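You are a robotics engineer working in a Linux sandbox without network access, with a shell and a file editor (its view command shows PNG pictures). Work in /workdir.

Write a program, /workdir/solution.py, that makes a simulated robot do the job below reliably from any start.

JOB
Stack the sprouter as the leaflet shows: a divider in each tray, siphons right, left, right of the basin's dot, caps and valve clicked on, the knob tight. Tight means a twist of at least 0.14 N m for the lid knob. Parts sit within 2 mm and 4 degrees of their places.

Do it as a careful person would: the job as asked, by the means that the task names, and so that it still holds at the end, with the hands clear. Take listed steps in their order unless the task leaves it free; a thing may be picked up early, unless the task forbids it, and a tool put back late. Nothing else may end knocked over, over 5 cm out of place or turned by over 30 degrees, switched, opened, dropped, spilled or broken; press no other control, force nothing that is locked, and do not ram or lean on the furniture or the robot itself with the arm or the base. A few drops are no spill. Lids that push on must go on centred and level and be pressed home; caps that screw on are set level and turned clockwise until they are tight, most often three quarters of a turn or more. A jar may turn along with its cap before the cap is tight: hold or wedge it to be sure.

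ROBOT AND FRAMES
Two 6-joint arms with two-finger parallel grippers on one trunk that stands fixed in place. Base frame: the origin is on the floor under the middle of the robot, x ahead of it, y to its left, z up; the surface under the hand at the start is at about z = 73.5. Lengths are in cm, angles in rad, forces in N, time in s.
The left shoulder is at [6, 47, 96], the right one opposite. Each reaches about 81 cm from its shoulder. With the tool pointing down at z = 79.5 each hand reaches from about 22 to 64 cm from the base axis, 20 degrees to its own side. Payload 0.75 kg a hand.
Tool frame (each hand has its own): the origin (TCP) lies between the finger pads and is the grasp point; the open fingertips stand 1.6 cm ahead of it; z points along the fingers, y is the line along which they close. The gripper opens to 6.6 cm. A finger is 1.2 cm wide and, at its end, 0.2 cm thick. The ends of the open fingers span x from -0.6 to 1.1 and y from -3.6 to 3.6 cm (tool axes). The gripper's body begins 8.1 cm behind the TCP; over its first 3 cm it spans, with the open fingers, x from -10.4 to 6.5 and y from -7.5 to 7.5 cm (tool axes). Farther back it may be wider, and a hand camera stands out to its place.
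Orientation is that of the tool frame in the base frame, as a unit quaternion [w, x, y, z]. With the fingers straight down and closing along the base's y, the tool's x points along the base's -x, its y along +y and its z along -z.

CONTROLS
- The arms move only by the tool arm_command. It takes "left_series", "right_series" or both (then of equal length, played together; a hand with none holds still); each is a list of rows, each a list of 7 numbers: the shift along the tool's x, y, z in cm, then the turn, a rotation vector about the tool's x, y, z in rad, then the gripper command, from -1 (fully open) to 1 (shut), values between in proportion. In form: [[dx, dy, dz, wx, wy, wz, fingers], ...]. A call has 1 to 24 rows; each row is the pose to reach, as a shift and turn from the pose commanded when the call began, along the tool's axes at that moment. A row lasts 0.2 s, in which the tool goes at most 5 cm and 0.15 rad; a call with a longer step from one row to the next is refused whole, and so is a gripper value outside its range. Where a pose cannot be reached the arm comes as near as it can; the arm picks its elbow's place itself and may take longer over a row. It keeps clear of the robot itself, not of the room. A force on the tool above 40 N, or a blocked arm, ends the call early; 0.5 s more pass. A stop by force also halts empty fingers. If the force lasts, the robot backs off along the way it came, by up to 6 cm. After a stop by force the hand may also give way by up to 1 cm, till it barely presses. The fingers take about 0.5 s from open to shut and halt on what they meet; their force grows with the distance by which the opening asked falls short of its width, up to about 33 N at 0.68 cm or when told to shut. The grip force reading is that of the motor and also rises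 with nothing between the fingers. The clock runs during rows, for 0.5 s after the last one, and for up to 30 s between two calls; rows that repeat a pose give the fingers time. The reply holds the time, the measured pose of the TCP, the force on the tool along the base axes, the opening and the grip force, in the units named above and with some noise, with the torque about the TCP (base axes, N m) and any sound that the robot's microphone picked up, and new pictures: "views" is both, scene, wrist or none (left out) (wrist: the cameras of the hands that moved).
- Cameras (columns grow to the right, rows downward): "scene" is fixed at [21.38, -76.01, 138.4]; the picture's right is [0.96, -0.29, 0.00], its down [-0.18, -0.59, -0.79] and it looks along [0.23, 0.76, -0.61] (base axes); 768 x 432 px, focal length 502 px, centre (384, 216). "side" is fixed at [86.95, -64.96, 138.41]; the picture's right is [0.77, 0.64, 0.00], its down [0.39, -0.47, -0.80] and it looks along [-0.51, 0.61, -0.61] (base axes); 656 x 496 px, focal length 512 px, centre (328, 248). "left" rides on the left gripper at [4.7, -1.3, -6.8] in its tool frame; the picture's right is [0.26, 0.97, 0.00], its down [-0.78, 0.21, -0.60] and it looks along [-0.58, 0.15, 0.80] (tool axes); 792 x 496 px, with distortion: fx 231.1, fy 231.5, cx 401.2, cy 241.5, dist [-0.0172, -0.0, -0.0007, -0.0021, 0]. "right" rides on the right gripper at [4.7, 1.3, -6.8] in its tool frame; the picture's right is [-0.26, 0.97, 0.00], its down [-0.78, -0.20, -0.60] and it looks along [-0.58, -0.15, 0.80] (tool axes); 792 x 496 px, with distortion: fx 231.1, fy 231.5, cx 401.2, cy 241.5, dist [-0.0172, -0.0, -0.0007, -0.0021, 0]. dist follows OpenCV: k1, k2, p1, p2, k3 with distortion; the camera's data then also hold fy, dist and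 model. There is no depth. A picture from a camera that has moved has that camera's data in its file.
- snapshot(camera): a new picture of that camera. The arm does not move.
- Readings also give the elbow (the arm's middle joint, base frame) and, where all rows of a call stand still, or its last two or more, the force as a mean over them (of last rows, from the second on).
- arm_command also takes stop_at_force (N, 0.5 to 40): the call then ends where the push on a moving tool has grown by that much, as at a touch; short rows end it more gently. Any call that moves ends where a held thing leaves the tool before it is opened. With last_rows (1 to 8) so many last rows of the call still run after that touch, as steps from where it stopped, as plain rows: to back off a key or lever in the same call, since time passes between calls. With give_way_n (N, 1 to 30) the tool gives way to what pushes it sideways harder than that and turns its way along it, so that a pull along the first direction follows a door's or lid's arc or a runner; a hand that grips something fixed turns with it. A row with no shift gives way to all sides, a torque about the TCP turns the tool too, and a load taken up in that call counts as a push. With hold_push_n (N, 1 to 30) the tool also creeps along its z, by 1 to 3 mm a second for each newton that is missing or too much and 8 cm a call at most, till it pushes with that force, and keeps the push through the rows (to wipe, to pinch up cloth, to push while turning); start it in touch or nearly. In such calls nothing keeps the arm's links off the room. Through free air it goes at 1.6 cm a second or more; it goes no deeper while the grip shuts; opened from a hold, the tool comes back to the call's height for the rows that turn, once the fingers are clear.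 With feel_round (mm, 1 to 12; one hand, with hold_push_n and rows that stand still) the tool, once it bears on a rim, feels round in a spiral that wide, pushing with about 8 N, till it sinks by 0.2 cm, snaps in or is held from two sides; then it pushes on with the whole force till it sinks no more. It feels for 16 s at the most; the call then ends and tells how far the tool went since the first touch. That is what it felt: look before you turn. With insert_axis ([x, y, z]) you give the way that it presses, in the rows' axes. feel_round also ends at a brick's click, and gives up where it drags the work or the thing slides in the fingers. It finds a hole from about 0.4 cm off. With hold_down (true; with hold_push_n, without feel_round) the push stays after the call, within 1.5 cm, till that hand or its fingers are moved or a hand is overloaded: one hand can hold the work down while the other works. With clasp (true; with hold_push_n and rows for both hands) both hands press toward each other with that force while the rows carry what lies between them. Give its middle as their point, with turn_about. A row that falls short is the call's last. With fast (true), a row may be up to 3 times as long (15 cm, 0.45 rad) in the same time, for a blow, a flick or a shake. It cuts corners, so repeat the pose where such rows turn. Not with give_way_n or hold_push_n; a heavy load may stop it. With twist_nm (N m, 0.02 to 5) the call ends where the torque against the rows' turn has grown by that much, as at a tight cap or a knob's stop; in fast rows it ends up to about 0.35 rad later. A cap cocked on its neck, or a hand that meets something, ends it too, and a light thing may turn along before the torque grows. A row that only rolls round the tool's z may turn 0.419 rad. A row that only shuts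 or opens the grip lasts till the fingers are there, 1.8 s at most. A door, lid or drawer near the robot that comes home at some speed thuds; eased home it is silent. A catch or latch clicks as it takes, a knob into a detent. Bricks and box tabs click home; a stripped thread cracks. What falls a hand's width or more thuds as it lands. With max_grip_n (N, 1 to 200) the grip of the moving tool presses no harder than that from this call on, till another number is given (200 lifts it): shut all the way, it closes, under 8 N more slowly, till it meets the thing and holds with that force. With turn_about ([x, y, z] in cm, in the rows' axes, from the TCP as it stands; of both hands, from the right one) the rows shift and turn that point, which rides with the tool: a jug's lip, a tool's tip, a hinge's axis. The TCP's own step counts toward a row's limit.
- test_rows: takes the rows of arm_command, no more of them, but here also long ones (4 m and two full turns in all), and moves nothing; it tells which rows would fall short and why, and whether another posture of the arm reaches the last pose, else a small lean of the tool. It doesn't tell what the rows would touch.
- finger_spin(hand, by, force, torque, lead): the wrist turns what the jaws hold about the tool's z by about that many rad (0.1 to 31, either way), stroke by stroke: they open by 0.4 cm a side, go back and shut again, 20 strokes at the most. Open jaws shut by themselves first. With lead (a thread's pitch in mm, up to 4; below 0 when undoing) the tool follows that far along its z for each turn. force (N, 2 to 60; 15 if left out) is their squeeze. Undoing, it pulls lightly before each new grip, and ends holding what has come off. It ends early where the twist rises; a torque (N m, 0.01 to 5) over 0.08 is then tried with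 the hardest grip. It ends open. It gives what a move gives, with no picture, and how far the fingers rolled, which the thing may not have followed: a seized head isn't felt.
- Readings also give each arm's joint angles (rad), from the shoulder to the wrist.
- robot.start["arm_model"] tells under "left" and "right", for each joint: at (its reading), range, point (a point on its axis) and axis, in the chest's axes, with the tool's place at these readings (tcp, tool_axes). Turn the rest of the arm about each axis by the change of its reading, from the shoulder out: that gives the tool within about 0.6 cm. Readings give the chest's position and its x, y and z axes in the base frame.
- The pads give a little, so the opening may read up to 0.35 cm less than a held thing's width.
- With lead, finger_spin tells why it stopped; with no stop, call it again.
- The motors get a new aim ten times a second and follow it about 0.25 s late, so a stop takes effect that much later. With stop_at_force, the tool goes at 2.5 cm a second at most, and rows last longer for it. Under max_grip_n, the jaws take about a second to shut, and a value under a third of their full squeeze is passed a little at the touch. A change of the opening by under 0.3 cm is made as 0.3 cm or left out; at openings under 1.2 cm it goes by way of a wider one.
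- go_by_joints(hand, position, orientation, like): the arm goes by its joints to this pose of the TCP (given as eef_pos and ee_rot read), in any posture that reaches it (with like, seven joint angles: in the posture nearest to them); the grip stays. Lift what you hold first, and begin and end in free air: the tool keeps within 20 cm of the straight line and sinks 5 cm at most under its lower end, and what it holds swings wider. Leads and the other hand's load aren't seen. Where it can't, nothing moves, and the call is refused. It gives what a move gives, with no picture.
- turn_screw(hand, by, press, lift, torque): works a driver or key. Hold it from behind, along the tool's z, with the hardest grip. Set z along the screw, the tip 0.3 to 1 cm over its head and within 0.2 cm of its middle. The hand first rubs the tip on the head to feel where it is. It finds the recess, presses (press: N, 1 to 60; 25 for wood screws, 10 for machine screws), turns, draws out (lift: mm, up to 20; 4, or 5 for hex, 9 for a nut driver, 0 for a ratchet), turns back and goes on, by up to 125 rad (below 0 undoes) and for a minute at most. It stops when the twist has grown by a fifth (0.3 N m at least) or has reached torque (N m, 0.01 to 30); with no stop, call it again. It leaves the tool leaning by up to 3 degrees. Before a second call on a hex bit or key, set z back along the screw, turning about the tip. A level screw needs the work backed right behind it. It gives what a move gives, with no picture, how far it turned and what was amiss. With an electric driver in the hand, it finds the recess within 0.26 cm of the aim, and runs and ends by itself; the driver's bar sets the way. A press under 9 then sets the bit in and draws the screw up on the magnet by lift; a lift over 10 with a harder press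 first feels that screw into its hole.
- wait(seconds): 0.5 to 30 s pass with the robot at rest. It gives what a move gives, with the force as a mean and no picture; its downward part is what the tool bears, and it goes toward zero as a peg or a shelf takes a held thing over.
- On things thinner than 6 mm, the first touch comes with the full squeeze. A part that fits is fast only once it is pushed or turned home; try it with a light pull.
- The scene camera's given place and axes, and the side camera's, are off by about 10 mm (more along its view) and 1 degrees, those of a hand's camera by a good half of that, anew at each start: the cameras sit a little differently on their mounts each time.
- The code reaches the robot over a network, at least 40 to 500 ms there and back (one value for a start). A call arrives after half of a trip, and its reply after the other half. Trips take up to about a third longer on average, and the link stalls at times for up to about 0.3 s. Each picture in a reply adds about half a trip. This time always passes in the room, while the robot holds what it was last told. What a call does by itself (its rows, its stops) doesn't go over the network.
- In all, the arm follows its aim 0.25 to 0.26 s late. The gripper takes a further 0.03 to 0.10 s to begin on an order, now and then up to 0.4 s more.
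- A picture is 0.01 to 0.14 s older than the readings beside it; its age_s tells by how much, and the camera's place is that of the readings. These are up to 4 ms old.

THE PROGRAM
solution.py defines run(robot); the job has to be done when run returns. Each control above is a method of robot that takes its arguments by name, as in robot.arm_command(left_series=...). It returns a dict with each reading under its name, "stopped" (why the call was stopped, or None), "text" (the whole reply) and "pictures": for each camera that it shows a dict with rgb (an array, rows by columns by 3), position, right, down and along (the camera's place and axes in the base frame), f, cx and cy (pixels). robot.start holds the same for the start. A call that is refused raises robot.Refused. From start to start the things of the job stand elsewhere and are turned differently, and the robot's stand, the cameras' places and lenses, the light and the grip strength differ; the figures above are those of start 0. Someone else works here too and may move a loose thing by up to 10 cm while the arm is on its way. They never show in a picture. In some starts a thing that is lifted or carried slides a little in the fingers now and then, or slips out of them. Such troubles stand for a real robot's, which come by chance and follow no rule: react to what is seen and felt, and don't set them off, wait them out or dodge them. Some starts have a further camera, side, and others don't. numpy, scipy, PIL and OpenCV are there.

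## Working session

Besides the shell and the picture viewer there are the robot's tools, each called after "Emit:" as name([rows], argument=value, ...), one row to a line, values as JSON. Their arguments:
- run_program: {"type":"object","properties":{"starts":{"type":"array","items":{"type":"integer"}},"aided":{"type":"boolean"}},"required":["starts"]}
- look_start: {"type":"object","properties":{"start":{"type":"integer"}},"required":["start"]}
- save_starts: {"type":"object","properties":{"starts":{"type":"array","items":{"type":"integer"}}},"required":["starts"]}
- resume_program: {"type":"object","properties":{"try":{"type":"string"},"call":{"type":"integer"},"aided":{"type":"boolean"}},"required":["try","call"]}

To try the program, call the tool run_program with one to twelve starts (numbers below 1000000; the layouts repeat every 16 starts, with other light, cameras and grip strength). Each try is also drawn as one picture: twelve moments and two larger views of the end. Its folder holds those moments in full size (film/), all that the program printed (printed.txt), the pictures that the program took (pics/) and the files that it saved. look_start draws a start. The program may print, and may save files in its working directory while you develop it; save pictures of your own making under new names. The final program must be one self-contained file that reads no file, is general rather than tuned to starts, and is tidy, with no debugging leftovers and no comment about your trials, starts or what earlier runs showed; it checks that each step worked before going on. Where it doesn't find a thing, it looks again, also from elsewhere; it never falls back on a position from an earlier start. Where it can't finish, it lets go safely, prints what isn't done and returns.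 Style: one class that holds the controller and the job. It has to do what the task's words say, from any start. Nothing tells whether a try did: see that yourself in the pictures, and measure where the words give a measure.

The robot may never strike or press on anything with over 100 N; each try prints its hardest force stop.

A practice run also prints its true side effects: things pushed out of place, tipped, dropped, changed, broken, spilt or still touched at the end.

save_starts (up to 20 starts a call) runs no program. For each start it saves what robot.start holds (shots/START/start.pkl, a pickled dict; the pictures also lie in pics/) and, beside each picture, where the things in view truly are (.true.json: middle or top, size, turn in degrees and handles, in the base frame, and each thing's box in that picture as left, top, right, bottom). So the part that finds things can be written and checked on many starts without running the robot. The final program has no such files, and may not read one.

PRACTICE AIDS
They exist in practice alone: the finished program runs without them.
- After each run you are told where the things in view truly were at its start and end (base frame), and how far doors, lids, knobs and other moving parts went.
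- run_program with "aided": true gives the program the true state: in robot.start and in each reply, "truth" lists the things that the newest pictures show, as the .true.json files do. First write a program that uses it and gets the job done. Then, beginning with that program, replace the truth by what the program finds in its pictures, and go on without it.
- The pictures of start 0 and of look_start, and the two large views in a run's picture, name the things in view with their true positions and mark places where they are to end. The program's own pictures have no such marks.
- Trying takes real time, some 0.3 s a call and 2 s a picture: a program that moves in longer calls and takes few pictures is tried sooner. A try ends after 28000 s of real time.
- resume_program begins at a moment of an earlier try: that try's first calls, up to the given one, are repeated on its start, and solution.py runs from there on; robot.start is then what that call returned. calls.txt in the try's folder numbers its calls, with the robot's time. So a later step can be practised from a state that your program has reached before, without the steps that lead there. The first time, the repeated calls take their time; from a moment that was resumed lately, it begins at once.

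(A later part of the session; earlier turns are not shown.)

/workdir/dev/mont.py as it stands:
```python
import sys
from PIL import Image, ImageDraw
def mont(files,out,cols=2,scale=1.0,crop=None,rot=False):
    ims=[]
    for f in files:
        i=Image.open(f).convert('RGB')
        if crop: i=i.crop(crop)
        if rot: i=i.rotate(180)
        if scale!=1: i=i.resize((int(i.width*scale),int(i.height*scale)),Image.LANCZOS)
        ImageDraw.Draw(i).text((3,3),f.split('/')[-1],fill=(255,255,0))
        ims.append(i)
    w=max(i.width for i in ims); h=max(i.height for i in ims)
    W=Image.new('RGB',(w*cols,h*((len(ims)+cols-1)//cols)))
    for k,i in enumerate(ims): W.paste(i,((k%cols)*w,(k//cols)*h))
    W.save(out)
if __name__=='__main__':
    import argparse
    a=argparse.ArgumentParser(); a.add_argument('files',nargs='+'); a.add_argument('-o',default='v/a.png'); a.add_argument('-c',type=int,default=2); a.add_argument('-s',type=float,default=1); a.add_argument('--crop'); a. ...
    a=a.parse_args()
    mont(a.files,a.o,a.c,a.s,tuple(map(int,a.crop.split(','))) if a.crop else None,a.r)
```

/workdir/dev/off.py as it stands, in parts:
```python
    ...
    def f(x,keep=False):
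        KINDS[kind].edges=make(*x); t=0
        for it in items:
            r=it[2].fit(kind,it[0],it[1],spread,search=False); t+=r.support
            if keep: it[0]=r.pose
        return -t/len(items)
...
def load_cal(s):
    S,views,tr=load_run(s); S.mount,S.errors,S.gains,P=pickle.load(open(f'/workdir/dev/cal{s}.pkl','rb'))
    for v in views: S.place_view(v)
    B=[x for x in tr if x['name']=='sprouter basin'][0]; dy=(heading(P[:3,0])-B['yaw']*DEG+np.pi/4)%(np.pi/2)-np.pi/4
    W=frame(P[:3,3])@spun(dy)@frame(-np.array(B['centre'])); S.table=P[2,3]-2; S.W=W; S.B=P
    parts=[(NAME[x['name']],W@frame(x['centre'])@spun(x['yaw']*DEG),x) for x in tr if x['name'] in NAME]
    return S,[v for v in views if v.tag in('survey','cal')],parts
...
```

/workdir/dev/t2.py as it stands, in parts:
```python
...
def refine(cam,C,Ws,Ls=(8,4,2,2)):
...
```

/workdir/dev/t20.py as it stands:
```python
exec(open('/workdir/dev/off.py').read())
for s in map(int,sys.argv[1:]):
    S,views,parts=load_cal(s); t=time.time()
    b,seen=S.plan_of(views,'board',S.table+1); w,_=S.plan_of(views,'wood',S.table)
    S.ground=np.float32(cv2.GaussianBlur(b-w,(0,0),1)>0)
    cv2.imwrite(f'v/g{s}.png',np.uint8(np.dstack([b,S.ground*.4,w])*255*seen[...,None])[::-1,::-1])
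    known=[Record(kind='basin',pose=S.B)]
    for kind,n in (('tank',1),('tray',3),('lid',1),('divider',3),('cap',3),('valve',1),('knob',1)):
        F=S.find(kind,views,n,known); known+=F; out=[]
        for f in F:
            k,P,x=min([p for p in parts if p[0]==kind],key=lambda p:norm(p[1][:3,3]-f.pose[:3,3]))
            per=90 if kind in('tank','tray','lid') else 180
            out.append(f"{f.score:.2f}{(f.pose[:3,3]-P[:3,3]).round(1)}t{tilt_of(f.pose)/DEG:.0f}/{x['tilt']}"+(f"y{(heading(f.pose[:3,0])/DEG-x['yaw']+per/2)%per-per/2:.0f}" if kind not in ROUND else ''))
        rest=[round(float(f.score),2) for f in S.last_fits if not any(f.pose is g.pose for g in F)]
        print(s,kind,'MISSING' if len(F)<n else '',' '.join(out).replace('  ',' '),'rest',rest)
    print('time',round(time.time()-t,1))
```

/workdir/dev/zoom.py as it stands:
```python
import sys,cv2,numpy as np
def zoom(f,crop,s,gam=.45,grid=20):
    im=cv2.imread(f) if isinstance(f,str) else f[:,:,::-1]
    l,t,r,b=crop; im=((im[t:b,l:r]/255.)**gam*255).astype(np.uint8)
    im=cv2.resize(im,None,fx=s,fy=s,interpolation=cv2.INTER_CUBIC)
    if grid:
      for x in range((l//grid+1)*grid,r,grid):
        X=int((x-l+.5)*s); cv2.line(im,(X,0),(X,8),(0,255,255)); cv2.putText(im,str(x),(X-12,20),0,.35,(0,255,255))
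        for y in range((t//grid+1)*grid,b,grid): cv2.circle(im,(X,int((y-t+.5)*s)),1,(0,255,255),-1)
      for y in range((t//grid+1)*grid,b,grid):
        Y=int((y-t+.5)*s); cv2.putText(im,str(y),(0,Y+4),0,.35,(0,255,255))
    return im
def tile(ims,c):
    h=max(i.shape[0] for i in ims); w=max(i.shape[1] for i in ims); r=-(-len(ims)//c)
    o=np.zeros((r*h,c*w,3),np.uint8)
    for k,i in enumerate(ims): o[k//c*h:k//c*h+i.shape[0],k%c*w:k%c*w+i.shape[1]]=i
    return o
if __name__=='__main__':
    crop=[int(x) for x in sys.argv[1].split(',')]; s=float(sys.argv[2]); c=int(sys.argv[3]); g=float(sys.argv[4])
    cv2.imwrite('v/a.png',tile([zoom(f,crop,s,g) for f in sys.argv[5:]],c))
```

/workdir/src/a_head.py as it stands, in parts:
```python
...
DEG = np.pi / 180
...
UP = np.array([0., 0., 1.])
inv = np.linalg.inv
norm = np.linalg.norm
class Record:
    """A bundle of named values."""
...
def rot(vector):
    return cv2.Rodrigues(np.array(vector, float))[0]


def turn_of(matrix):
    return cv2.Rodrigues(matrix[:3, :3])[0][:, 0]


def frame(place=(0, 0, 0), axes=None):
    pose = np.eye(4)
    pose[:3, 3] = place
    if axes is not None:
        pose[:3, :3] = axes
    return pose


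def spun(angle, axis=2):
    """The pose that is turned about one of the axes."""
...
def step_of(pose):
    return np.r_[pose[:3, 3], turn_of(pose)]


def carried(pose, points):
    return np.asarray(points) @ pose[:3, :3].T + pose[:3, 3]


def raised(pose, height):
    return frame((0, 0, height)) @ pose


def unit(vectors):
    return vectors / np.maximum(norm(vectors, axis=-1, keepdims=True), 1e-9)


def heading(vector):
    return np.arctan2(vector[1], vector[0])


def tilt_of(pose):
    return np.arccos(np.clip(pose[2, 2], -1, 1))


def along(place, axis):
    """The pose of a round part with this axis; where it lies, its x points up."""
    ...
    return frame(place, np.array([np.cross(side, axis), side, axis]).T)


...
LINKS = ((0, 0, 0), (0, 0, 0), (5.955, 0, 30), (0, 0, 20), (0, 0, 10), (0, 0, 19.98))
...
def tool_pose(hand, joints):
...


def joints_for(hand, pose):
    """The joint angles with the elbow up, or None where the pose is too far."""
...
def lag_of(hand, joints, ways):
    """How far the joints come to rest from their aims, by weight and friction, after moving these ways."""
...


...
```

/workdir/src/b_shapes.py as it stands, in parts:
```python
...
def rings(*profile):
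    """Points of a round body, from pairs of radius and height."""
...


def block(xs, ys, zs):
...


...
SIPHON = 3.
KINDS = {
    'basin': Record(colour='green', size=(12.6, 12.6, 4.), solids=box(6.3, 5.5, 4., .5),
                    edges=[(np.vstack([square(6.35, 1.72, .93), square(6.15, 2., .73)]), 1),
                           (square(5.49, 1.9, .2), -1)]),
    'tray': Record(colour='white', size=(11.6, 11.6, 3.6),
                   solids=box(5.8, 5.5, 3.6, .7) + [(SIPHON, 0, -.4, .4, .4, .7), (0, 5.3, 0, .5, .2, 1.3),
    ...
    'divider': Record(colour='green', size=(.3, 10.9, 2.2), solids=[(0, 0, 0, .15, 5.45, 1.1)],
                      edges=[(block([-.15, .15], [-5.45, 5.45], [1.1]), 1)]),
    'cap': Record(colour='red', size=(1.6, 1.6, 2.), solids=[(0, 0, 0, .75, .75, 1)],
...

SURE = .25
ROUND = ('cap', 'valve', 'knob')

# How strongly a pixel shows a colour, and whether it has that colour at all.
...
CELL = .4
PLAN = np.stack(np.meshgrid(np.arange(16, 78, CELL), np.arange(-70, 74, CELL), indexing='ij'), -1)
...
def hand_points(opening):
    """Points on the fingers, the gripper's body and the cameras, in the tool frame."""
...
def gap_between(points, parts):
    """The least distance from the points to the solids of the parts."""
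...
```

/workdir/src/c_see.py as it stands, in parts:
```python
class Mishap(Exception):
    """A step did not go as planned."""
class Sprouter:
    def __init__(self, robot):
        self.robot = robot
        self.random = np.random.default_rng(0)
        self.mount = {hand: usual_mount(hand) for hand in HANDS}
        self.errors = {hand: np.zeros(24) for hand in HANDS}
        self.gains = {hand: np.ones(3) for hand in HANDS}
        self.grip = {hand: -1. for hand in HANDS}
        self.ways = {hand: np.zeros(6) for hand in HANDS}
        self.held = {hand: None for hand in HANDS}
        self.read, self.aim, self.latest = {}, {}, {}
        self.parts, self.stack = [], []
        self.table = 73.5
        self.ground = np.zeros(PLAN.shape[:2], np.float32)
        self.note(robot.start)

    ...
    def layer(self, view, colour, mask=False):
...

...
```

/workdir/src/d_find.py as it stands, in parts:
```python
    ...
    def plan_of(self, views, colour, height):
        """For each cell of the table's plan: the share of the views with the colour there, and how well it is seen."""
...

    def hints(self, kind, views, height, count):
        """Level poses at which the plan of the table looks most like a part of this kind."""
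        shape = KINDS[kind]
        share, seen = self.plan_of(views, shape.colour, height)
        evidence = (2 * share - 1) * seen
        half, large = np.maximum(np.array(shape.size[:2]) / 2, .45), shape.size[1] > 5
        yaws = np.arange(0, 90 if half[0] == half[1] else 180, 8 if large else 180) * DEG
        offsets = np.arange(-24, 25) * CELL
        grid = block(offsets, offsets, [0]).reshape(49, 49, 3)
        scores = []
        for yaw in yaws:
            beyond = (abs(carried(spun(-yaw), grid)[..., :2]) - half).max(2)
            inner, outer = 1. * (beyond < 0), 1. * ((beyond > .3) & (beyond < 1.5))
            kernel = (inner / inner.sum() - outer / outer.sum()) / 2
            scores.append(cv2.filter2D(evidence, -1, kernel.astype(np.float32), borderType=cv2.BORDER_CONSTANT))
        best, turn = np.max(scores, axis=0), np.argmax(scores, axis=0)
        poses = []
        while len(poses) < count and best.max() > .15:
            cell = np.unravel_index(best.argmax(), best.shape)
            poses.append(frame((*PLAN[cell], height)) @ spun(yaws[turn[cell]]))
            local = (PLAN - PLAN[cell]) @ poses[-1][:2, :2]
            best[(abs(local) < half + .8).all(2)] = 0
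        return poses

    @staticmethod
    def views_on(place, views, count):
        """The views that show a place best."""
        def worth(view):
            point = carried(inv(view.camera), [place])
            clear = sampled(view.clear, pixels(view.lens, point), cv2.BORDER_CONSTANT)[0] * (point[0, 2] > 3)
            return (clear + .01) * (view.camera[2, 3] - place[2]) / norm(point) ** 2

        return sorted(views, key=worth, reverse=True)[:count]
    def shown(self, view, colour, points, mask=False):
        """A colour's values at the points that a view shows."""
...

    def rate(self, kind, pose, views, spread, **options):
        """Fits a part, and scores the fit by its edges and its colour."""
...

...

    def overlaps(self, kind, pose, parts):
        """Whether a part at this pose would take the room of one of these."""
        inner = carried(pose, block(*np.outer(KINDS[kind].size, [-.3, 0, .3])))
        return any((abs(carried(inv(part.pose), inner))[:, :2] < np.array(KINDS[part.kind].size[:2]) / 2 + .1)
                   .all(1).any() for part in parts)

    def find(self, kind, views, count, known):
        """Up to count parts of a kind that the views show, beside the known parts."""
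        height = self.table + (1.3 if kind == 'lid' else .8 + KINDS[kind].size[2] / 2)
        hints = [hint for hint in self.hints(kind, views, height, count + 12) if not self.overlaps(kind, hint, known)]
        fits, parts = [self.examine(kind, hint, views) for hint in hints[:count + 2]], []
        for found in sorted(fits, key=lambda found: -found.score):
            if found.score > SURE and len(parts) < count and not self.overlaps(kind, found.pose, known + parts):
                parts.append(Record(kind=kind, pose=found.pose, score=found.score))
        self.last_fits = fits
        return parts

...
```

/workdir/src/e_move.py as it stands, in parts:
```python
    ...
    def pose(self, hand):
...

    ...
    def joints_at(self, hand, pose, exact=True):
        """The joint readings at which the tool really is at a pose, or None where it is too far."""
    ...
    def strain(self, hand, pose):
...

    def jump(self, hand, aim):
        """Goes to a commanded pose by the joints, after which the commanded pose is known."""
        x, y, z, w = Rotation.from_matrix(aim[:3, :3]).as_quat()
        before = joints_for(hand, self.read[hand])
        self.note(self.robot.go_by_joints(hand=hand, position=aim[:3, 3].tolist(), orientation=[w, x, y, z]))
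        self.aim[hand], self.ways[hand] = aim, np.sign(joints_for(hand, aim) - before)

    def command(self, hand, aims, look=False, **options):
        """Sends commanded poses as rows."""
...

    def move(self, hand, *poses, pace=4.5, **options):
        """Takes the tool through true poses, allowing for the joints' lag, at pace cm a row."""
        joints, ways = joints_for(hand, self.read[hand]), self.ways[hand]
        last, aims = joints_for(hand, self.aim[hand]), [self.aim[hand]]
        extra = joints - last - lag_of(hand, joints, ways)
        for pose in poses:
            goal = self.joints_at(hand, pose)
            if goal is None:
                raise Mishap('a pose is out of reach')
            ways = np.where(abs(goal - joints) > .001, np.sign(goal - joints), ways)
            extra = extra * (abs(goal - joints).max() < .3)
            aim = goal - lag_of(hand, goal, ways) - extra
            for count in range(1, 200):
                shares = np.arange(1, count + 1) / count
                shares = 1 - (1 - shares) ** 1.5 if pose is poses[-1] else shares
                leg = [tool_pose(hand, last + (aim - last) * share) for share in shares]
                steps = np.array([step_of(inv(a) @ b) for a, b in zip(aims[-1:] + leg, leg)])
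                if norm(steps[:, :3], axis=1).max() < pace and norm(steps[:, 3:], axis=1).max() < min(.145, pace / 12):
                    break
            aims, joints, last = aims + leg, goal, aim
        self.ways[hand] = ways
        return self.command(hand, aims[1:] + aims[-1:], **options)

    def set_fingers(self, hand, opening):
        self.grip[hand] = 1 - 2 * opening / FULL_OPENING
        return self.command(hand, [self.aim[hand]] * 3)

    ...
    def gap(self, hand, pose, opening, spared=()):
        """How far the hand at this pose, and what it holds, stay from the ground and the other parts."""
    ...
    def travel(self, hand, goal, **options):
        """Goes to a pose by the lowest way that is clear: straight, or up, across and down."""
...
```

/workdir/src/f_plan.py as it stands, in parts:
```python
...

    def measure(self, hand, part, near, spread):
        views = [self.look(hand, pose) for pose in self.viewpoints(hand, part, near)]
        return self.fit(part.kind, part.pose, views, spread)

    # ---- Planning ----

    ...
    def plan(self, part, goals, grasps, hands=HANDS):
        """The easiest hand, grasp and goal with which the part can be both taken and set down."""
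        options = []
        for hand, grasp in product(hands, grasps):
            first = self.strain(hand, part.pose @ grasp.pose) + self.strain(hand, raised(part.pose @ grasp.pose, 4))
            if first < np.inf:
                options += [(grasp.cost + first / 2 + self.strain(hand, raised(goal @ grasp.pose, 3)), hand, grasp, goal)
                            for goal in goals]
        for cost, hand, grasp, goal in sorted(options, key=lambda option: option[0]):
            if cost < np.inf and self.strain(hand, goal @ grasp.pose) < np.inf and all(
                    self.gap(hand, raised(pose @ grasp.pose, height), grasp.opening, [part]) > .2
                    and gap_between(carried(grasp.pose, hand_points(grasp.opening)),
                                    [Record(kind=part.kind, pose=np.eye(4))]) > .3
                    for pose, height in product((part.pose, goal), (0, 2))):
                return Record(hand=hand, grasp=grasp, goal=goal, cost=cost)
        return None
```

View /workdir/v/a.png

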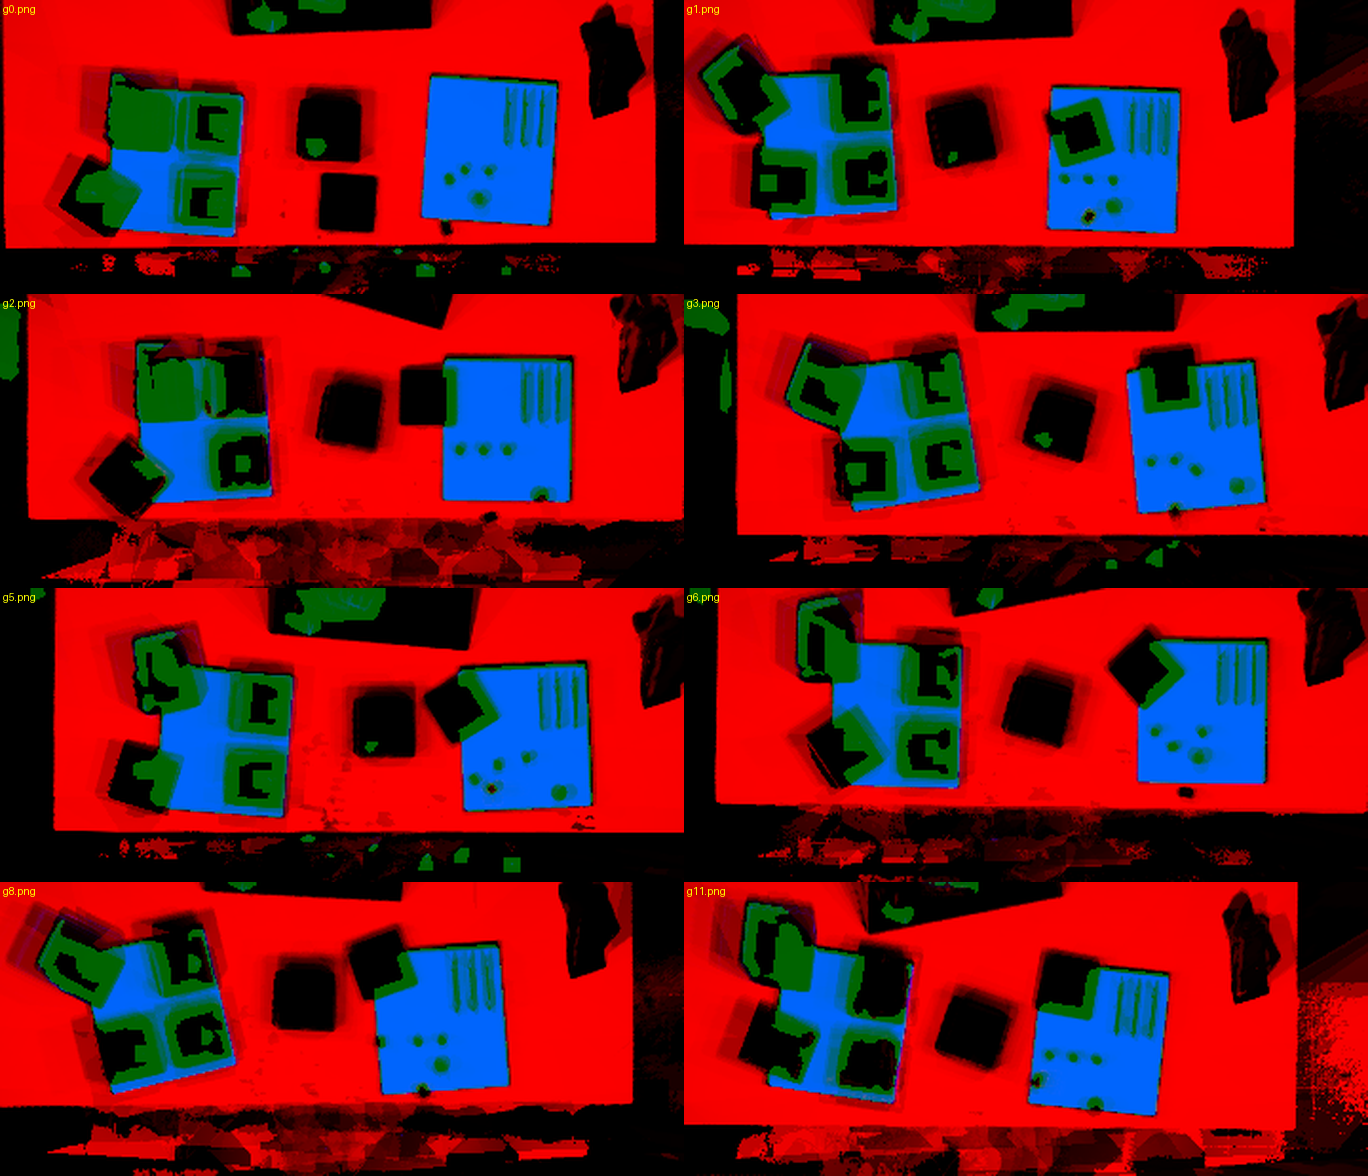

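```bash
cd /workdir && export OMP_NUM_THREADS=1 OPENBLAS_NUM_THREADS=1 && python3 - <<'E'
b=open('src/b_shapes.py').read()
b=b.replace("block([-.15, .15], [-5.45, 5.45], [1.1])","block([-.17, .17], [-5.45, 5.45], [-1.1, 1.1])")
open('src/b_shapes.py','w').write(b)
d=open('src/d_find.py').read()
d=d.replace('''    def hints(self''','''    def map_ground(self, views):
        """Maps the boards, the bare top, and a slope over whatever else stands behind the parts."""
        wood, board = (self.plan_of(views, colour, self.table + height)[0] > .6
                       for colour, height in (('wood', 0), ('board', 1)))
        board = cv2.morphologyEx(np.uint8(board), cv2.MORPH_CLOSE, np.ones((7, 7)))
        board = cv2.morphologyEx(board, cv2.MORPH_OPEN, np.ones((4, 4)))
        boards = np.zeros_like(board)
        count, labels = cv2.connectedComponents(cv2.dilate(board, np.ones((19, 19))))
        for label in range(1, count):
            cells = cv2.findNonZero(board * (labels == label))
            if len(cells) * CELL ** 2 > 60:
                cv2.fillConvexPoly(boards, cv2.boxPoints(cv2.minAreaRect(cells)).round().astype(np.int32), 1)
        self.ground = np.float32(boards)
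        self.bare = wood | (boards > 0)

    def hints(self''')
open('src/d_find.py','w').write(d)
t=open('dev/t20.py').read()
t=t.replace("S.ground=np.float32(cv2.GaussianBlur(b-w,(0,0),1)>0)","S.map_ground(views)")
t=t.replace("        print(s,kind,","        if len(F)<n: print([(f.pose[:3,3],round(f.support,2),round(tilt_of(f.pose)/DEG)) for f in S.last_fits],[p[1][:3,3] for p in parts if p[0]==kind])\n        print(s,kind,")
open('dev/t20.py','w').write(t)
E
(python3 dev/t20.py 0 1 2 3 > /tmp/o1 2>&1 &  python3 dev/t20.py 5 6 8 11 > /tmp/o2 2>&1; wait); cat /tmp/o1 /tmp/o2 | grep -E "divid|array|MISS|Err"; python3 dev/mont.py v/g{0,1,2,3,5,6,8,11}.png -c 4 -s 1
```

```text
0 divider  0.63[ 0.  0.1 -0. ]t1/0y0 0.54[0.1 0.2 0. ]t2/0y1 0.52[-0.  0.1 0. ]t3/0y0 rest [0.24, 0.12]
1 divider  0.58[ 0.2 -0.1 -0.4]t2/0y0 0.46[ 0.2 0. -0.1]t2/0y-0 0.36[ 0.2 0. -0.1]t3/0y0 rest [0.25, 0.26]
2 divider  0.54[-0.1 0. -0. ]t1/0y0 0.51[-0.2 -0. -0.1]t6/0y-0 0.50[-0.1 0.  0. ]t2/0y-0 rest [0.22]
[(array([76.91,  7.  , 75.9 ]), np.float64(0.27), 91), (array([ 17.72, -52.15,  75.75]), np.float64(0.18), 89), (array([ 69.78, -18.19,  74.77]), np.float64(0.26), 91)] [array([ 35.07, -40.17,  75.94])]
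2 knob MISSING  rest [0.25, 0.14, 0.21]
3 divider  0.66[ 0.1 0.1 -0.1]t2/0y-0 0.64[ 0.1 0.2 -0. ]t0/0y-0 0.64[ 0.2 0. -0.2]t4/0y-0 rest [0.21, 0.19]
5 divider  0.52[ 0.3 -0. -0.5]t3/0y-1 0.50[ 0.2 0.1 -0.2]t2/0y-1 0.44[ 0.3 0. -0.5]t1/0y-1 rest [0.22, 0.21]
6 divider  0.63[-0.2 0.1 -0.1]t1/0y-1 0.59[-0.2 -0.1 -0.3]t1/0y-1 0.55[-0.2 0. -0.1]t3/0y-1 rest [0.19, 0.19]
8 divider  0.55[ 0.2 0. -0.1]t0/0y-0 0.50[ 0.1 0. -0.1]t0/0y-0 0.49[ 0.1 -0. -0.3]t3/0y-0 rest [0.35, 0.23]
11 divider  0.65[ 0.4 -0.1 -0.3]t10/0y-1 0.62[ 0.2 0. -0.3]t2/0y-1 0.59[ 0.2 0.1 -0.1]t0/0y-1 rest [0.12, 0.18]
```

View /workdir/v/a.png

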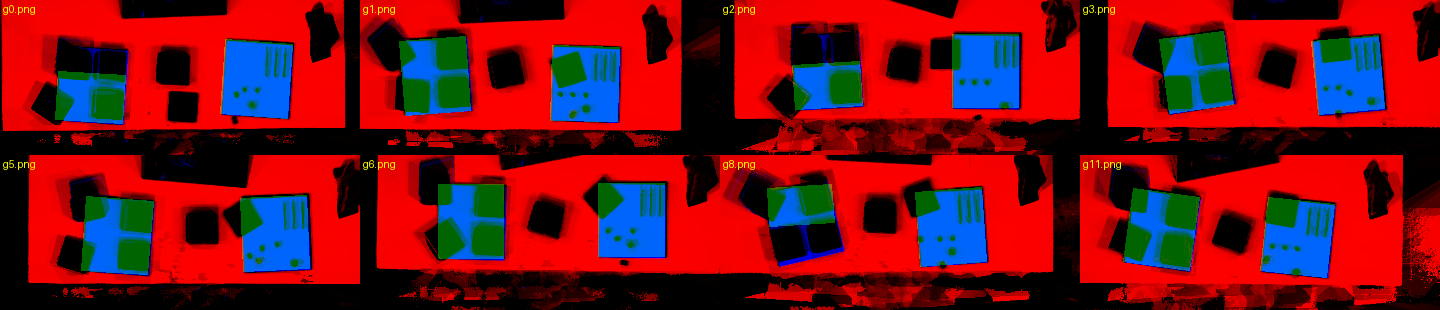

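```bash
cd /workdir && export OMP_NUM_THREADS=1 OPENBLAS_NUM_THREADS=1 && python3 - <<'E'
d=open('src/d_find.py').read()
i=d.index("    def map_ground"); j=d.index("    def hints")
d=d[:i]+'''    def map_ground(self, views):
        """Maps the table top and the boards on it."""
        def patches(mask, reach):
            count, labels = cv2.connectedComponents(cv2.dilate(mask, np.ones((reach, reach))))
            return [cv2.findNonZero(mask * (labels == label)) for label in range(1, count)]

        wood, board = (np.uint8(self.plan_of(views, colour, self.table + height)[0] > least)
                       for colour, height, least in (('wood', 0, .85), ('board', 1, .6)))
        self.top, self.ground = np.zeros((2, *wood.shape), np.float32)
        cv2.fillConvexPoly(self.top, cv2.convexHull(max(patches(cv2.erode(wood, np.ones((5, 5))), 1), key=len)), 1)
        self.top = cv2.dilate(self.top, np.ones((5, 5)))
        for cells in patches(cv2.morphologyEx(board * np.uint8(self.top), cv2.MORPH_OPEN, np.ones((2, 2))), 19):
            if len(cells) * CELL ** 2 > 60:
                cv2.fillConvexPoly(self.ground, cv2.boxPoints(cv2.minAreaRect(cells)).round().astype(np.int32), 1)
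        self.foreign = self.top * (wood == 0) * (self.ground == 0)

    def map_obstacles(self):
        """Raises the ground over what stands on the table and is no part."""
        for part in self.parts:
            local = (PLAN - part.pose[:2, 3]) @ part.pose[:2, :2]
            self.foreign[(abs(local) < np.array(KINDS[part.kind].size[:2]) / 2 + 5).all(2)] = 0
        self.foreign = cv2.morphologyEx(np.uint8(self.foreign), cv2.MORPH_OPEN, np.ones((7, 7)))
        self.ground += self.foreign * (1 + 2 * CELL * cv2.distanceTransform(self.foreign, cv2.DIST_L2, 3))

'''+d[j:]
d=d.replace("        best, turn = np.max(scores, axis=0), np.argmax(scores, axis=0)\n","        best, turn = np.max(scores, axis=0), np.argmax(scores, axis=0)\n        best *= cv2.dilate(self.top, np.ones((7, 7))) * (self.ground < 4)\n")
d=d.replace("hints[:count + 2]","hints[:count + 4]")
open('src/d_find.py','w').write(d)
c=open('src/c_see.py').read()
c=c.replace("        self.ground = np.zeros(PLAN.shape[:2], np.float32)\n","        self.top = np.ones(PLAN.shape[:2], np.float32)\n        self.ground, self.foreign = 0 * self.top, 0 * self.top\n")
open('src/c_see.py','w').write(c)
t=open('dev/t20.py').read()
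t=t.replace("    print('time'","    S.parts=known; S.map_obstacles(); cv2.imwrite(f'v/g{s}.png',np.uint8(np.dstack([S.top*100,np.minimum(S.ground*20+(S.ground>0)*80,255),w*120]))[::-1,::-1])\n    print('time'")
open('dev/t20.py','w').write(t)
E
(python3 dev/t20.py 0 1 2 3 > /tmp/o1 2>&1 &  python3 dev/t20.py 5 6 8 11 > /tmp/o2 2>&1; wait); cat /tmp/o1 /tmp/o2 | grep -E "knob|array|MISS|Err"; python3 dev/mont.py v/g{0,1,2,3,5,6,8,11}.png -c 4 -s 1
```

```text
0 knob  0.68[ 0.  0.1 -0.2]t0/0 rest [0.14, 0.1, 0.29, 0.14]
1 knob  0.63[ 0.2 0. -0.2]t3/0 rest [0.3, 0.31, 0.21, 0.19]
2 knob  0.28[35.9 24.6 -0.1]t87/0 rest [0.24, 0.26, 0.2, 0.28]
3 knob  0.61[ 0.1 0.1 -0.2]t1/0 rest [0.26, 0.23, 0.16, 0.14]
5 knob  0.58[ 0.3 0. -0.2]t2/0 rest [0.13, 0.19, 0.26, 0.26]
[] [array([62.86, 42.82, 76.99])]
6 tank MISSING  rest []
[(array([43.2 , 21.94, 76.44]), np.float64(0.62), 0), (array([58.14, 21.47, 76.53]), np.float64(0.56), 1), (array([ 66.7 , -61.16,  75.55]), np.float64(0.18), 2), (array([ 62.33, -60.64,  75.5 ]), np.float64(0.18), 14), (array([76.27,  3.03, 75.23]), np.float64(0.12), 2), (array([78.65, -5.8 , 75.14]), np.float64(0.2), 4), (array([50.44, 21.7 , 76.42]), np.float64(0.27), 0)] [array([43.01, 21.96, 76.59]), array([42.64, 39.26, 76.59]), array([58.01, 21.65, 76.59])]
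6 tray MISSING 0.62[ 0.2 -0. -0.2]t0/0y-1 0.55[ 0.1 -0.2 -0.1]t1/0y-1 rest [0.16, 0.15, 0.11, 0.18, 0.22]
6 knob  0.73[-0.2 0.2 -0.3]t2/0 rest [0.3, 0.29, 0.15, 0.26]
8 knob  0.61[ 0.1 0. -0.3]t1/0 rest [0.23, 0.18, 0.21, 0.26]
11 knob  0.53[ 0.2 -0. -0.2]t0/0 rest [0.34, 0.34, 0.21, 0.25]
```

View /workdir/v/a.png

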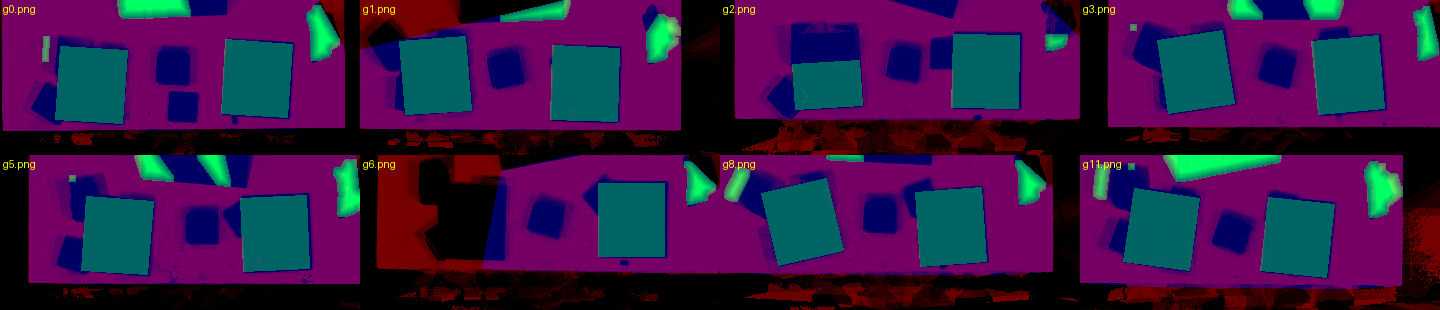

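```bash
cd /workdir && export OMP_NUM_THREADS=1 OPENBLAS_NUM_THREADS=1 && python3 - <<'E'
d=open('src/d_find.py').read()
d=d.replace('''            local = (PLAN - part.pose[:2, 3]) @ part.pose[:2, :2]
            self.foreign[(abs(local) < np.array(KINDS[part.kind].size[:2]) / 2 + 5).all(2)] = 0
''','''            self.foreign[norm(PLAN - part.pose[:2, 3], axis=2) < .75 * norm(KINDS[part.kind].size)] = 0
''')
d=d.replace('''            return [cv2.findNonZero(mask * (labels == label)) for label in range(1, count)]
''','''            cells = (cv2.findNonZero(mask * (labels == label)) for label in range(1, count))
            return [patch for patch in cells if len(patch) * CELL ** 2 > area]
''').replace("def patches(mask, reach):","def patches(mask, reach, area):")
d=d.replace("cv2.convexHull(max(patches(cv2.erode(wood, np.ones((5, 5))), 1), key=len))","cv2.convexHull(np.vstack(patches(cv2.erode(wood, np.ones((5, 5))), 1, 200)))")
d=d.replace('''np.ones((2, 2))), 19):
            if len(cells) * CELL ** 2 > 60:
                cv2.fill''','''np.ones((2, 2))), 19, 40):
            cv2.fill''')
open('src/d_find.py','w').write(d)
E
cat > dev/t23.py <<'E'
exec(open('/workdir/dev/off.py').read())
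S,views,parts=load_cal(2); P=[p for kk,p,x in parts if kk=='knob'][0]
sh,seen=S.plan_of(views,'white',75.7); ims=[cv2.resize(np.uint8(np.dstack([sh]*3)*255)[::-1,::-1],None,fx=1.3,fy=1.3)]
for v in S.views_on(P[:3,3],views,5):
    im=np.uint8(np.clip(v.rgb*S.gains[v.hand],0,255))[:,:,::-1].copy(); m=S.layer(v,'white',True)>0; im[m]=im[m]*[1,.5,1]; ims.append(cv2.resize(im,None,fx=.59,fy=.59))
cv2.imwrite('v/a.png',tile(ims,3))
E
python3 dev/t23.py
```

```text
(no output)
```

View /workdir/v/a.png

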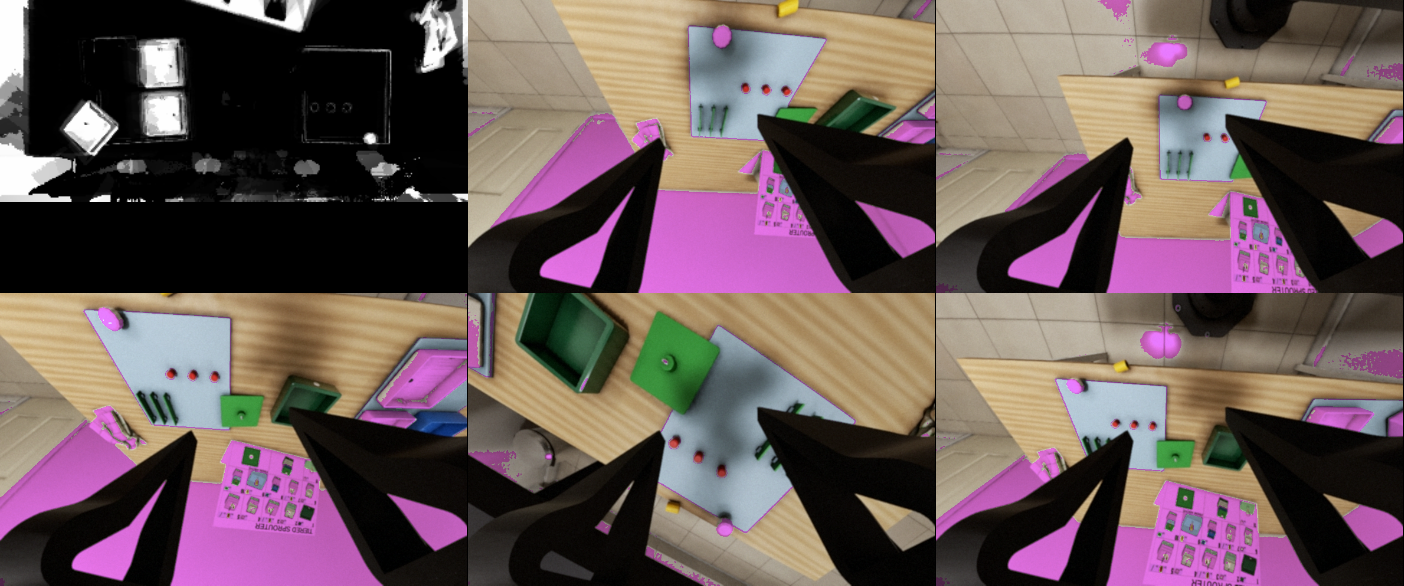

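```bash
cd /workdir && export OMP_NUM_THREADS=1 OPENBLAS_NUM_THREADS=1 && python3 - <<'E'
d=open('src/d_find.py').read()
i=d.index("    def overlaps"); j=d.index("    def find(")
d=d[:i]+'''    @staticmethod
    def overlaps(kind, pose, parts):
        """Whether, seen from above, a part at this pose would take the room of one of these."""
        inner = carried(pose, block(*np.outer(KINDS[kind].size, [-.3, 0, .3]))) * [1, 1, 0]
        return any(np.all(abs(carried(inv(part.pose), inner + part.pose[2, 3] * UP))
                          < np.array(KINDS[part.kind].size) / 2 + .1, axis=1).any() for part in parts)

'''+d[j:]
open('src/d_find.py','w').write(d)
E
(python3 dev/t20.py 0 1 2 3 > /tmp/o1 2>&1 &  python3 dev/t20.py 5 6 8 11 > /tmp/o2 2>&1; wait); cat /tmp/o1 /tmp/o2 | grep -E "knob|array|MISS|Err"; cat /tmp/o1 /tmp/o2 | grep -oE "^[0-9]+ [a-z]+ |rest.*" | paste - - | awk '{m=0; for(i=4;i<=NF;i++){x=$i; gsub(/[^0-9.]/,"",x); if(x+0>m)m=x+0}; if(m>.27) print $1,$2,m}' | tr '\n' ';'
```

```text
0 knob  0.68[ 0.  0.1 -0.2]t0/0 rest [0.14, 0.1, 0.29, 0.14]
1 knob  0.63[ 0.2 0. -0.2]t3/0 rest [0.3, 0.31, 0.21, 0.19]
2 knob  0.53[-0.2 0.1 -0.2]t2/0 rest [0.24, 0.25, 0.19, 0.27]
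3 knob  0.61[ 0.1 0.1 -0.2]t1/0 rest [0.26, 0.23, 0.16, 0.14]
5 knob  0.58[ 0.3 0. -0.2]t2/0 rest [0.13, 0.19, 0.26, 0.26]
6 knob  0.74[-0.2 0.2 -0.3]t2/0 rest [0.3, 0.23, 0.14, 0.26]
8 knob  0.61[ 0.1 0. -0.3]t1/0 rest [0.23, 0.18, 0.21, 0.26]
11 knob  0.53[ 0.2 -0. -0.2]t0/0 rest [0.34, 0.34, 0.21, 0.25]
0 lid 0.29;0 knob 0.29;1 tank 0.43;1 knob 0.31;3 lid 0.3;6 tank 0.28;6 valve 0.54;6 knob 0.3;8 tank 0.36;8 divider 0.35;11 knob 0.34;
```

```bash
cd /workdir && python3 - <<'E'
m=open('src/e_move.py').read()
i=m.index("    def move(self"); j=m.index("    def set_fingers")
m=m[:i]+'''    def move(self, hand, *poses, pace=4.5, free=True, **options):
        """Takes the tool through true poses at pace cm a row, allowing for the joints' lag, and learns that lag."""
        joints, last, aims = joints_for(hand, self.read[hand]), joints_for(hand, self.aim[hand]), [self.aim[hand]]
        for pose in poses:
            goal = self.joints_at(hand, pose)
            if goal is None:
                raise Mishap('a pose is out of reach')
            change = goal - joints
            moving = abs(change) > .0008
            aim = np.where(moving, goal - lag_of(hand, goal, np.sign(change)) - self.extra_lag[hand], last)
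            for count in range(1, 200):
                shares = np.arange(1, count + 1) / count
                shares = 1 - (1 - shares) ** 1.5 if pose is poses[-1] else shares
                leg = [tool_pose(hand, last + (aim - last) * share) for share in shares]
                steps = np.array([step_of(inv(a) @ b) for a, b in zip(aims[-1:] + leg, leg)])
                if norm(steps[:, :3], axis=1).max() < pace and norm(steps[:, 3:], axis=1).max() < min(.145, pace / 12):
                    break
            aims, joints, last = aims + leg, np.where(moving, goal, joints), aim
        self.command(hand, aims[1:] + aims[-1:], **options)
        if free and not self.reply['stopped']:
            miss = np.clip(joints_for(hand, self.read[hand]) - goal, -.012, .012)
            self.extra_lag[hand] += miss * (abs(change) > .006) * [.2, .7, .5, .25, .35, .25]

    def trim(self, hand, pose, point):
        """Brings a point of the tool over its place at a pose, and the tool's heading right, with the wrist alone."""
        for _ in range(4):
            now = self.pose(hand)
            miss, yaw = (carried(pose, point) - carried(now, point)) * [1, 1, 0], turn_of(pose @ inv(now))[2]
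            if norm(miss) < .06 and abs(yaw) < .008:
                break
            wrist = frame(carried(now, (0, 0, -LINKS[5][2])))
            now = wrist @ spun(yaw) @ inv(wrist) @ now
            arm, miss = carried(inv(wrist) @ now, point), (carried(pose, point) - carried(now, point)) * [1, 1, 0]
            self.move(hand, wrist @ frame(axes=rot(np.cross(arm, miss) / arm[2] ** 2)) @ inv(wrist) @ now, pace=1)

    def descend(self, hand, pose, point, height):
        """Comes down in steps till a point of the tool stands at a height right over its place at a pose."""
        self.travel(hand, raised(pose, height + 3))
        for rest in (1.7, .7, 0):
            self.move(hand, raised(pose, height + rest), pace=1)
        self.trim(hand, pose, point)

'''+m[j:]
m=m.replace('''        before = joints_for(hand, self.read[hand])
''','').replace("self.aim[hand], self.ways[hand] = aim, np.sign(joints_for(hand, aim) - before)","self.aim[hand] = aim")
open('src/e_move.py','w').write(m)
c=open('src/c_see.py').read()
c=c.replace("self.ways = {hand","self.extra_lag = {hand")
open('src/c_see.py','w').write(c)

f=open('src/f_plan.py').read()
i=f.index("    def measure("); j=f.index("    # ---- Planning")
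f=f[:i]+'''    def refine(self, kind, pose, views, shift=.4, tilt=.03):
        """Fits a part near a pose; one that rests about level is set level."""
        found = self.rate(kind, pose, views, [shift, shift, shift / 2, tilt, tilt, shift / 8])
        place, axis = found.pose[:3, 3], found.pose[:3, 2]
        if kind in ROUND and not .2 < abs(axis[2]) < .98:
            pose = along(place, unit(axis * [1, 1, 0]) if abs(axis[2]) < .5 else UP * np.sign(axis[2]))
        elif tilt_of(found.pose) < (12 if kind == 'divider' else 2) * DEG:
            pose = frame(place) @ spun(heading(found.pose[:3, 1]) - np.pi / 2)
        else:
            return found
        return self.rate(kind, pose, views, [.15, .15, .15, .003, .003, .03], search=False)

    def orient(self, part, views):
        """Turns a part's frame so that it fits the basin's dot, a tray's post, or a round part's hole."""
        def contrast(pose, spot, around, facing):
            values = []
            for view in views:
                if unit(view.camera[:3, 3] - carried(pose, spot[0])) @ pose[:3, :3] @ facing > .35:
                    colour = 'light' if part.kind in ROUND else 'white'
                    inner, outer = (self.shown(view, colour, carried(pose, points)) for points in (spot, around))
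                    if len(inner) == len(spot) and len(outer) > 1:
                        values.append(np.log((inner.mean() + 10) / (np.median(outer) + 10)))
            return values

        if part.kind in ROUND:
            end = -KINDS[part.kind].size[2] / 2
            spot, around = rings((.12, end))[::4], rings((.63 if part.kind == 'cap' else .78, end))[::4]
            poses = [along(part.pose[:3, 3], sign * part.pose[:3, 2]) for sign in (1, -1)]
            darkness = [contrast(pose, spot, around, -UP) for pose in poses]
            merits = [-np.mean(values) if values else HOLE for values in darkness]
        elif part.kind in ('basin', 'tray'):
            poses = [part.pose @ spun(quarter * np.pi / 2) for quarter in range(4)]
            if part.kind == 'basin':
                spot = block([-.15, .15], [-6.3], [-.15, .15])
                merits = [max(contrast(pose, spot, block([-2, -1.5, 1.5, 2], [-6.3], [0]), [0, -1, 0]), default=0)
                          for pose in poses]
            else:
                spot = block([SIPHON], [0], [-.4, -.1, .2])
                merits = [-min(contrast(pose, spot, block([1, 3], [-2, 2], [-1]), UP), default=0) for pose in poses]
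        else:
            return True
        part.pose = poses[np.argmax(merits)]
        self.last_merits = merits
        return max(merits) - sorted(merits)[-2] > .1

'''+f[j:]
f=f.replace('''                    self.gap(hand, raised(pose @ grasp.pose, height), grasp.opening, [part]) > .2
                    and gap_between(carried(grasp.pose, hand_points(grasp.opening)),
                                    [Record(kind=part.kind, pose=np.eye(4))]) > .3
                    for pose, height in product((part.pose, goal), (0, 2))):
''','''                    self.gap(hand, raised(pose @ grasp.pose, height), grasp.opening, [part]) > .2
                    for pose, height in product((part.pose, goal), (0, 2))):
''')
f=f.replace('''        for hand, grasp in product(hands, grasps):
            first = self.strain(hand, part.pose @ grasp.pose) + self.strain(hand, raised(part.pose @ grasp.pose, 4))
            if first < np.inf:
''','''        for hand, grasp in product(hands, grasps):
            pose = part.pose @ grasp.pose
            first = self.strain(hand, pose) + self.strain(hand, raised(pose, 4)) if pose[2, 2] < -.55 else np.inf
            if first < np.inf and self.gap(hand, pose, grasp.opening, [part]) > .2 and gap_between(
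                    carried(pose, hand_points(grasp.opening)), [part]) > .3:
''')
f=f.replace("for pose, height in product((part.pose, goal), (0, 2))):","for pose, height in ((part.pose, 2), (goal, 0), (goal, 2))):")
open('src/f_plan.py','w').write(f)
b=open('src/b_shapes.py').read()
b=b.replace("SURE = .25\n","SURE = .25\nHOLE = .25\n")
open('src/b_shapes.py','w').write(b)
E
cat > dev/t24.py <<'E'
exec(open('/workdir/dev/off.py').read())
for s in map(int,sys.argv[1:]):
    S,views,parts=load_cal(s); S.map_ground(views)
    known=[Record(kind='basin',pose=S.B)]
    for kind,n in (('tank',1),('tray',3),('lid',1),('divider',3),('cap',3),('valve',1),('knob',1)): known+=S.find(kind,views,n,known)
    out=[]
    for f in known:
        if f.kind in('basin','tray','cap','valve','knob'):
            ok=S.orient(f,S.views_on(f.pose[:3,3],views,8 if f.kind!='basin' else 30)); k,P,x=min([p for p in parts if p[0]==f.kind],key=lambda p:norm(p[1][:3,3]-f.pose[:3,3]))
            out.append(f"{f.kind[:2]}{np.round(S.last_merits,1)}"+(f"{(heading(f.pose[:3,0])/DEG-x['yaw']+180)%360-180:.0f}" if f.kind not in ROUND else f"t{tilt_of(f.pose)/DEG:.0f}"))
    print(s,' '.join(out).replace('  ',' '))
E
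export OMP_NUM_THREADS=1 OPENBLAS_NUM_THREADS=1; (python3 dev/t24.py 0 1 2 3 > /tmp/o1 2>&1 &  python3 dev/t24.py 5 6 8 11 > /tmp/o2 2>&1; wait); cat /tmp/o1 /tmp/o2
```

```text
0 ba[0.1 0. 0.1 1.6]1 tr[0.1 0.2 0. 2.1]-0 tr[0.3 0.1 0.1 1.9]0 tr[ 1.5 0.3 0.1 -0. ]1 ca[ 0.2 -0.1]t2 ca[0.2 0.4]t92 ca[ 0.2 -0.1]t2 va[0.2 0.9]t90 kn[0.2 0. ]t0
1 ba[ 0.1 0. -0.  1.9]-1 tr[0. 1.8 0. 0. ]-0 tr[0.2 0.1 0.1 1.5]0 tr[0.1 0.4 0. 2. ]0 ca[ 0.2 -0. ]t3 ca[0.2 0. ]t1 ca[ 0.2 -0. ]t3 va[0.2 0.4]t89 kn[ 0.2 -0. ]t3
2 ba[0. 0. 1.5 0. ]0 tr[-0.  0.2 0.  1.7]0 tr[ 1.1 0.2 0.1 -0. ]-0 tr[ 0.  0. -0.  1.7]0 ca[0.2 0. ]t6 ca[0.2 0. ]t1 ca[0.2 0.1]t3 va[0.2 1. ]t92 kn[ 0.2 -0. ]t2
3 ba[0. 0.1 1.6 0. ]-0 tr[0.1 0.1 0.1 1.7]0 tr[0. 1.6 0.1 0.1]-1 tr[0. 0.1 0. 1.4]-0 ca[ 0.2 -0. ]t0 ca[0.4 0.6]t92 ca[ 0.2 -0.1]t1 va[0.2 0.2]t90 kn[ 0.2 -0. ]t1
5 ba[0.1 0. 0.1 1.6]-1 tr[0. 0.1 0. 1.5]-1 tr[0.1 0.1 0. 1.6]0 tr[ 0.  0.3 -0.  1.9]-1 ca[0.2 0. ]t3 ca[0.5 1. ]t92 ca[0.2 0.4]t92 va[ 0.2 -0.1]t2 kn[ 0.2 -0. ]t2
6 ba[ 0.  0. -0.  1.5]-0 tr[-0.  0.3 0.  1.6]-1 tr[0. 0.2 0. 1.7]-1 tr[0.1 0.1 0. 1.8]-1 ca[ 0.2 -0. ]t2 ca[0.2 0.6]t91 ca[ 0.2 -0.1]t1 va[0.2 0.1]t92 kn[0.2 0. ]t2
8 ba[0. 0. 0. 1.6]0 tr[0.2 0. 0. 1.6]0 tr[ 0.  0. -0.  1.5]0 tr[-0.  0.3 0.  1.9]0 ca[0.2 0. ]t2 ca[0.6 0.4]t89 ca[ 0.2 -0.1]t0 va[0.5 0.4]t90 kn[ 0.2 -0. ]t1
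11 ba[0. 0. 1.7 0. ]-1 tr[ 0.2 0.  2.2 -0. ]-0 tr[ 0.1 -0.  2.  0.1]-0 tr[ 1.4 0.1 -0.  0.1]-0 ca[0.2 0. ]t4 ca[ 0.2 -0. ]t1 ca[ 0.2 -0.1]t3 va[0.9 0.1]t91 kn[ 0.2 -0. ]t0
```

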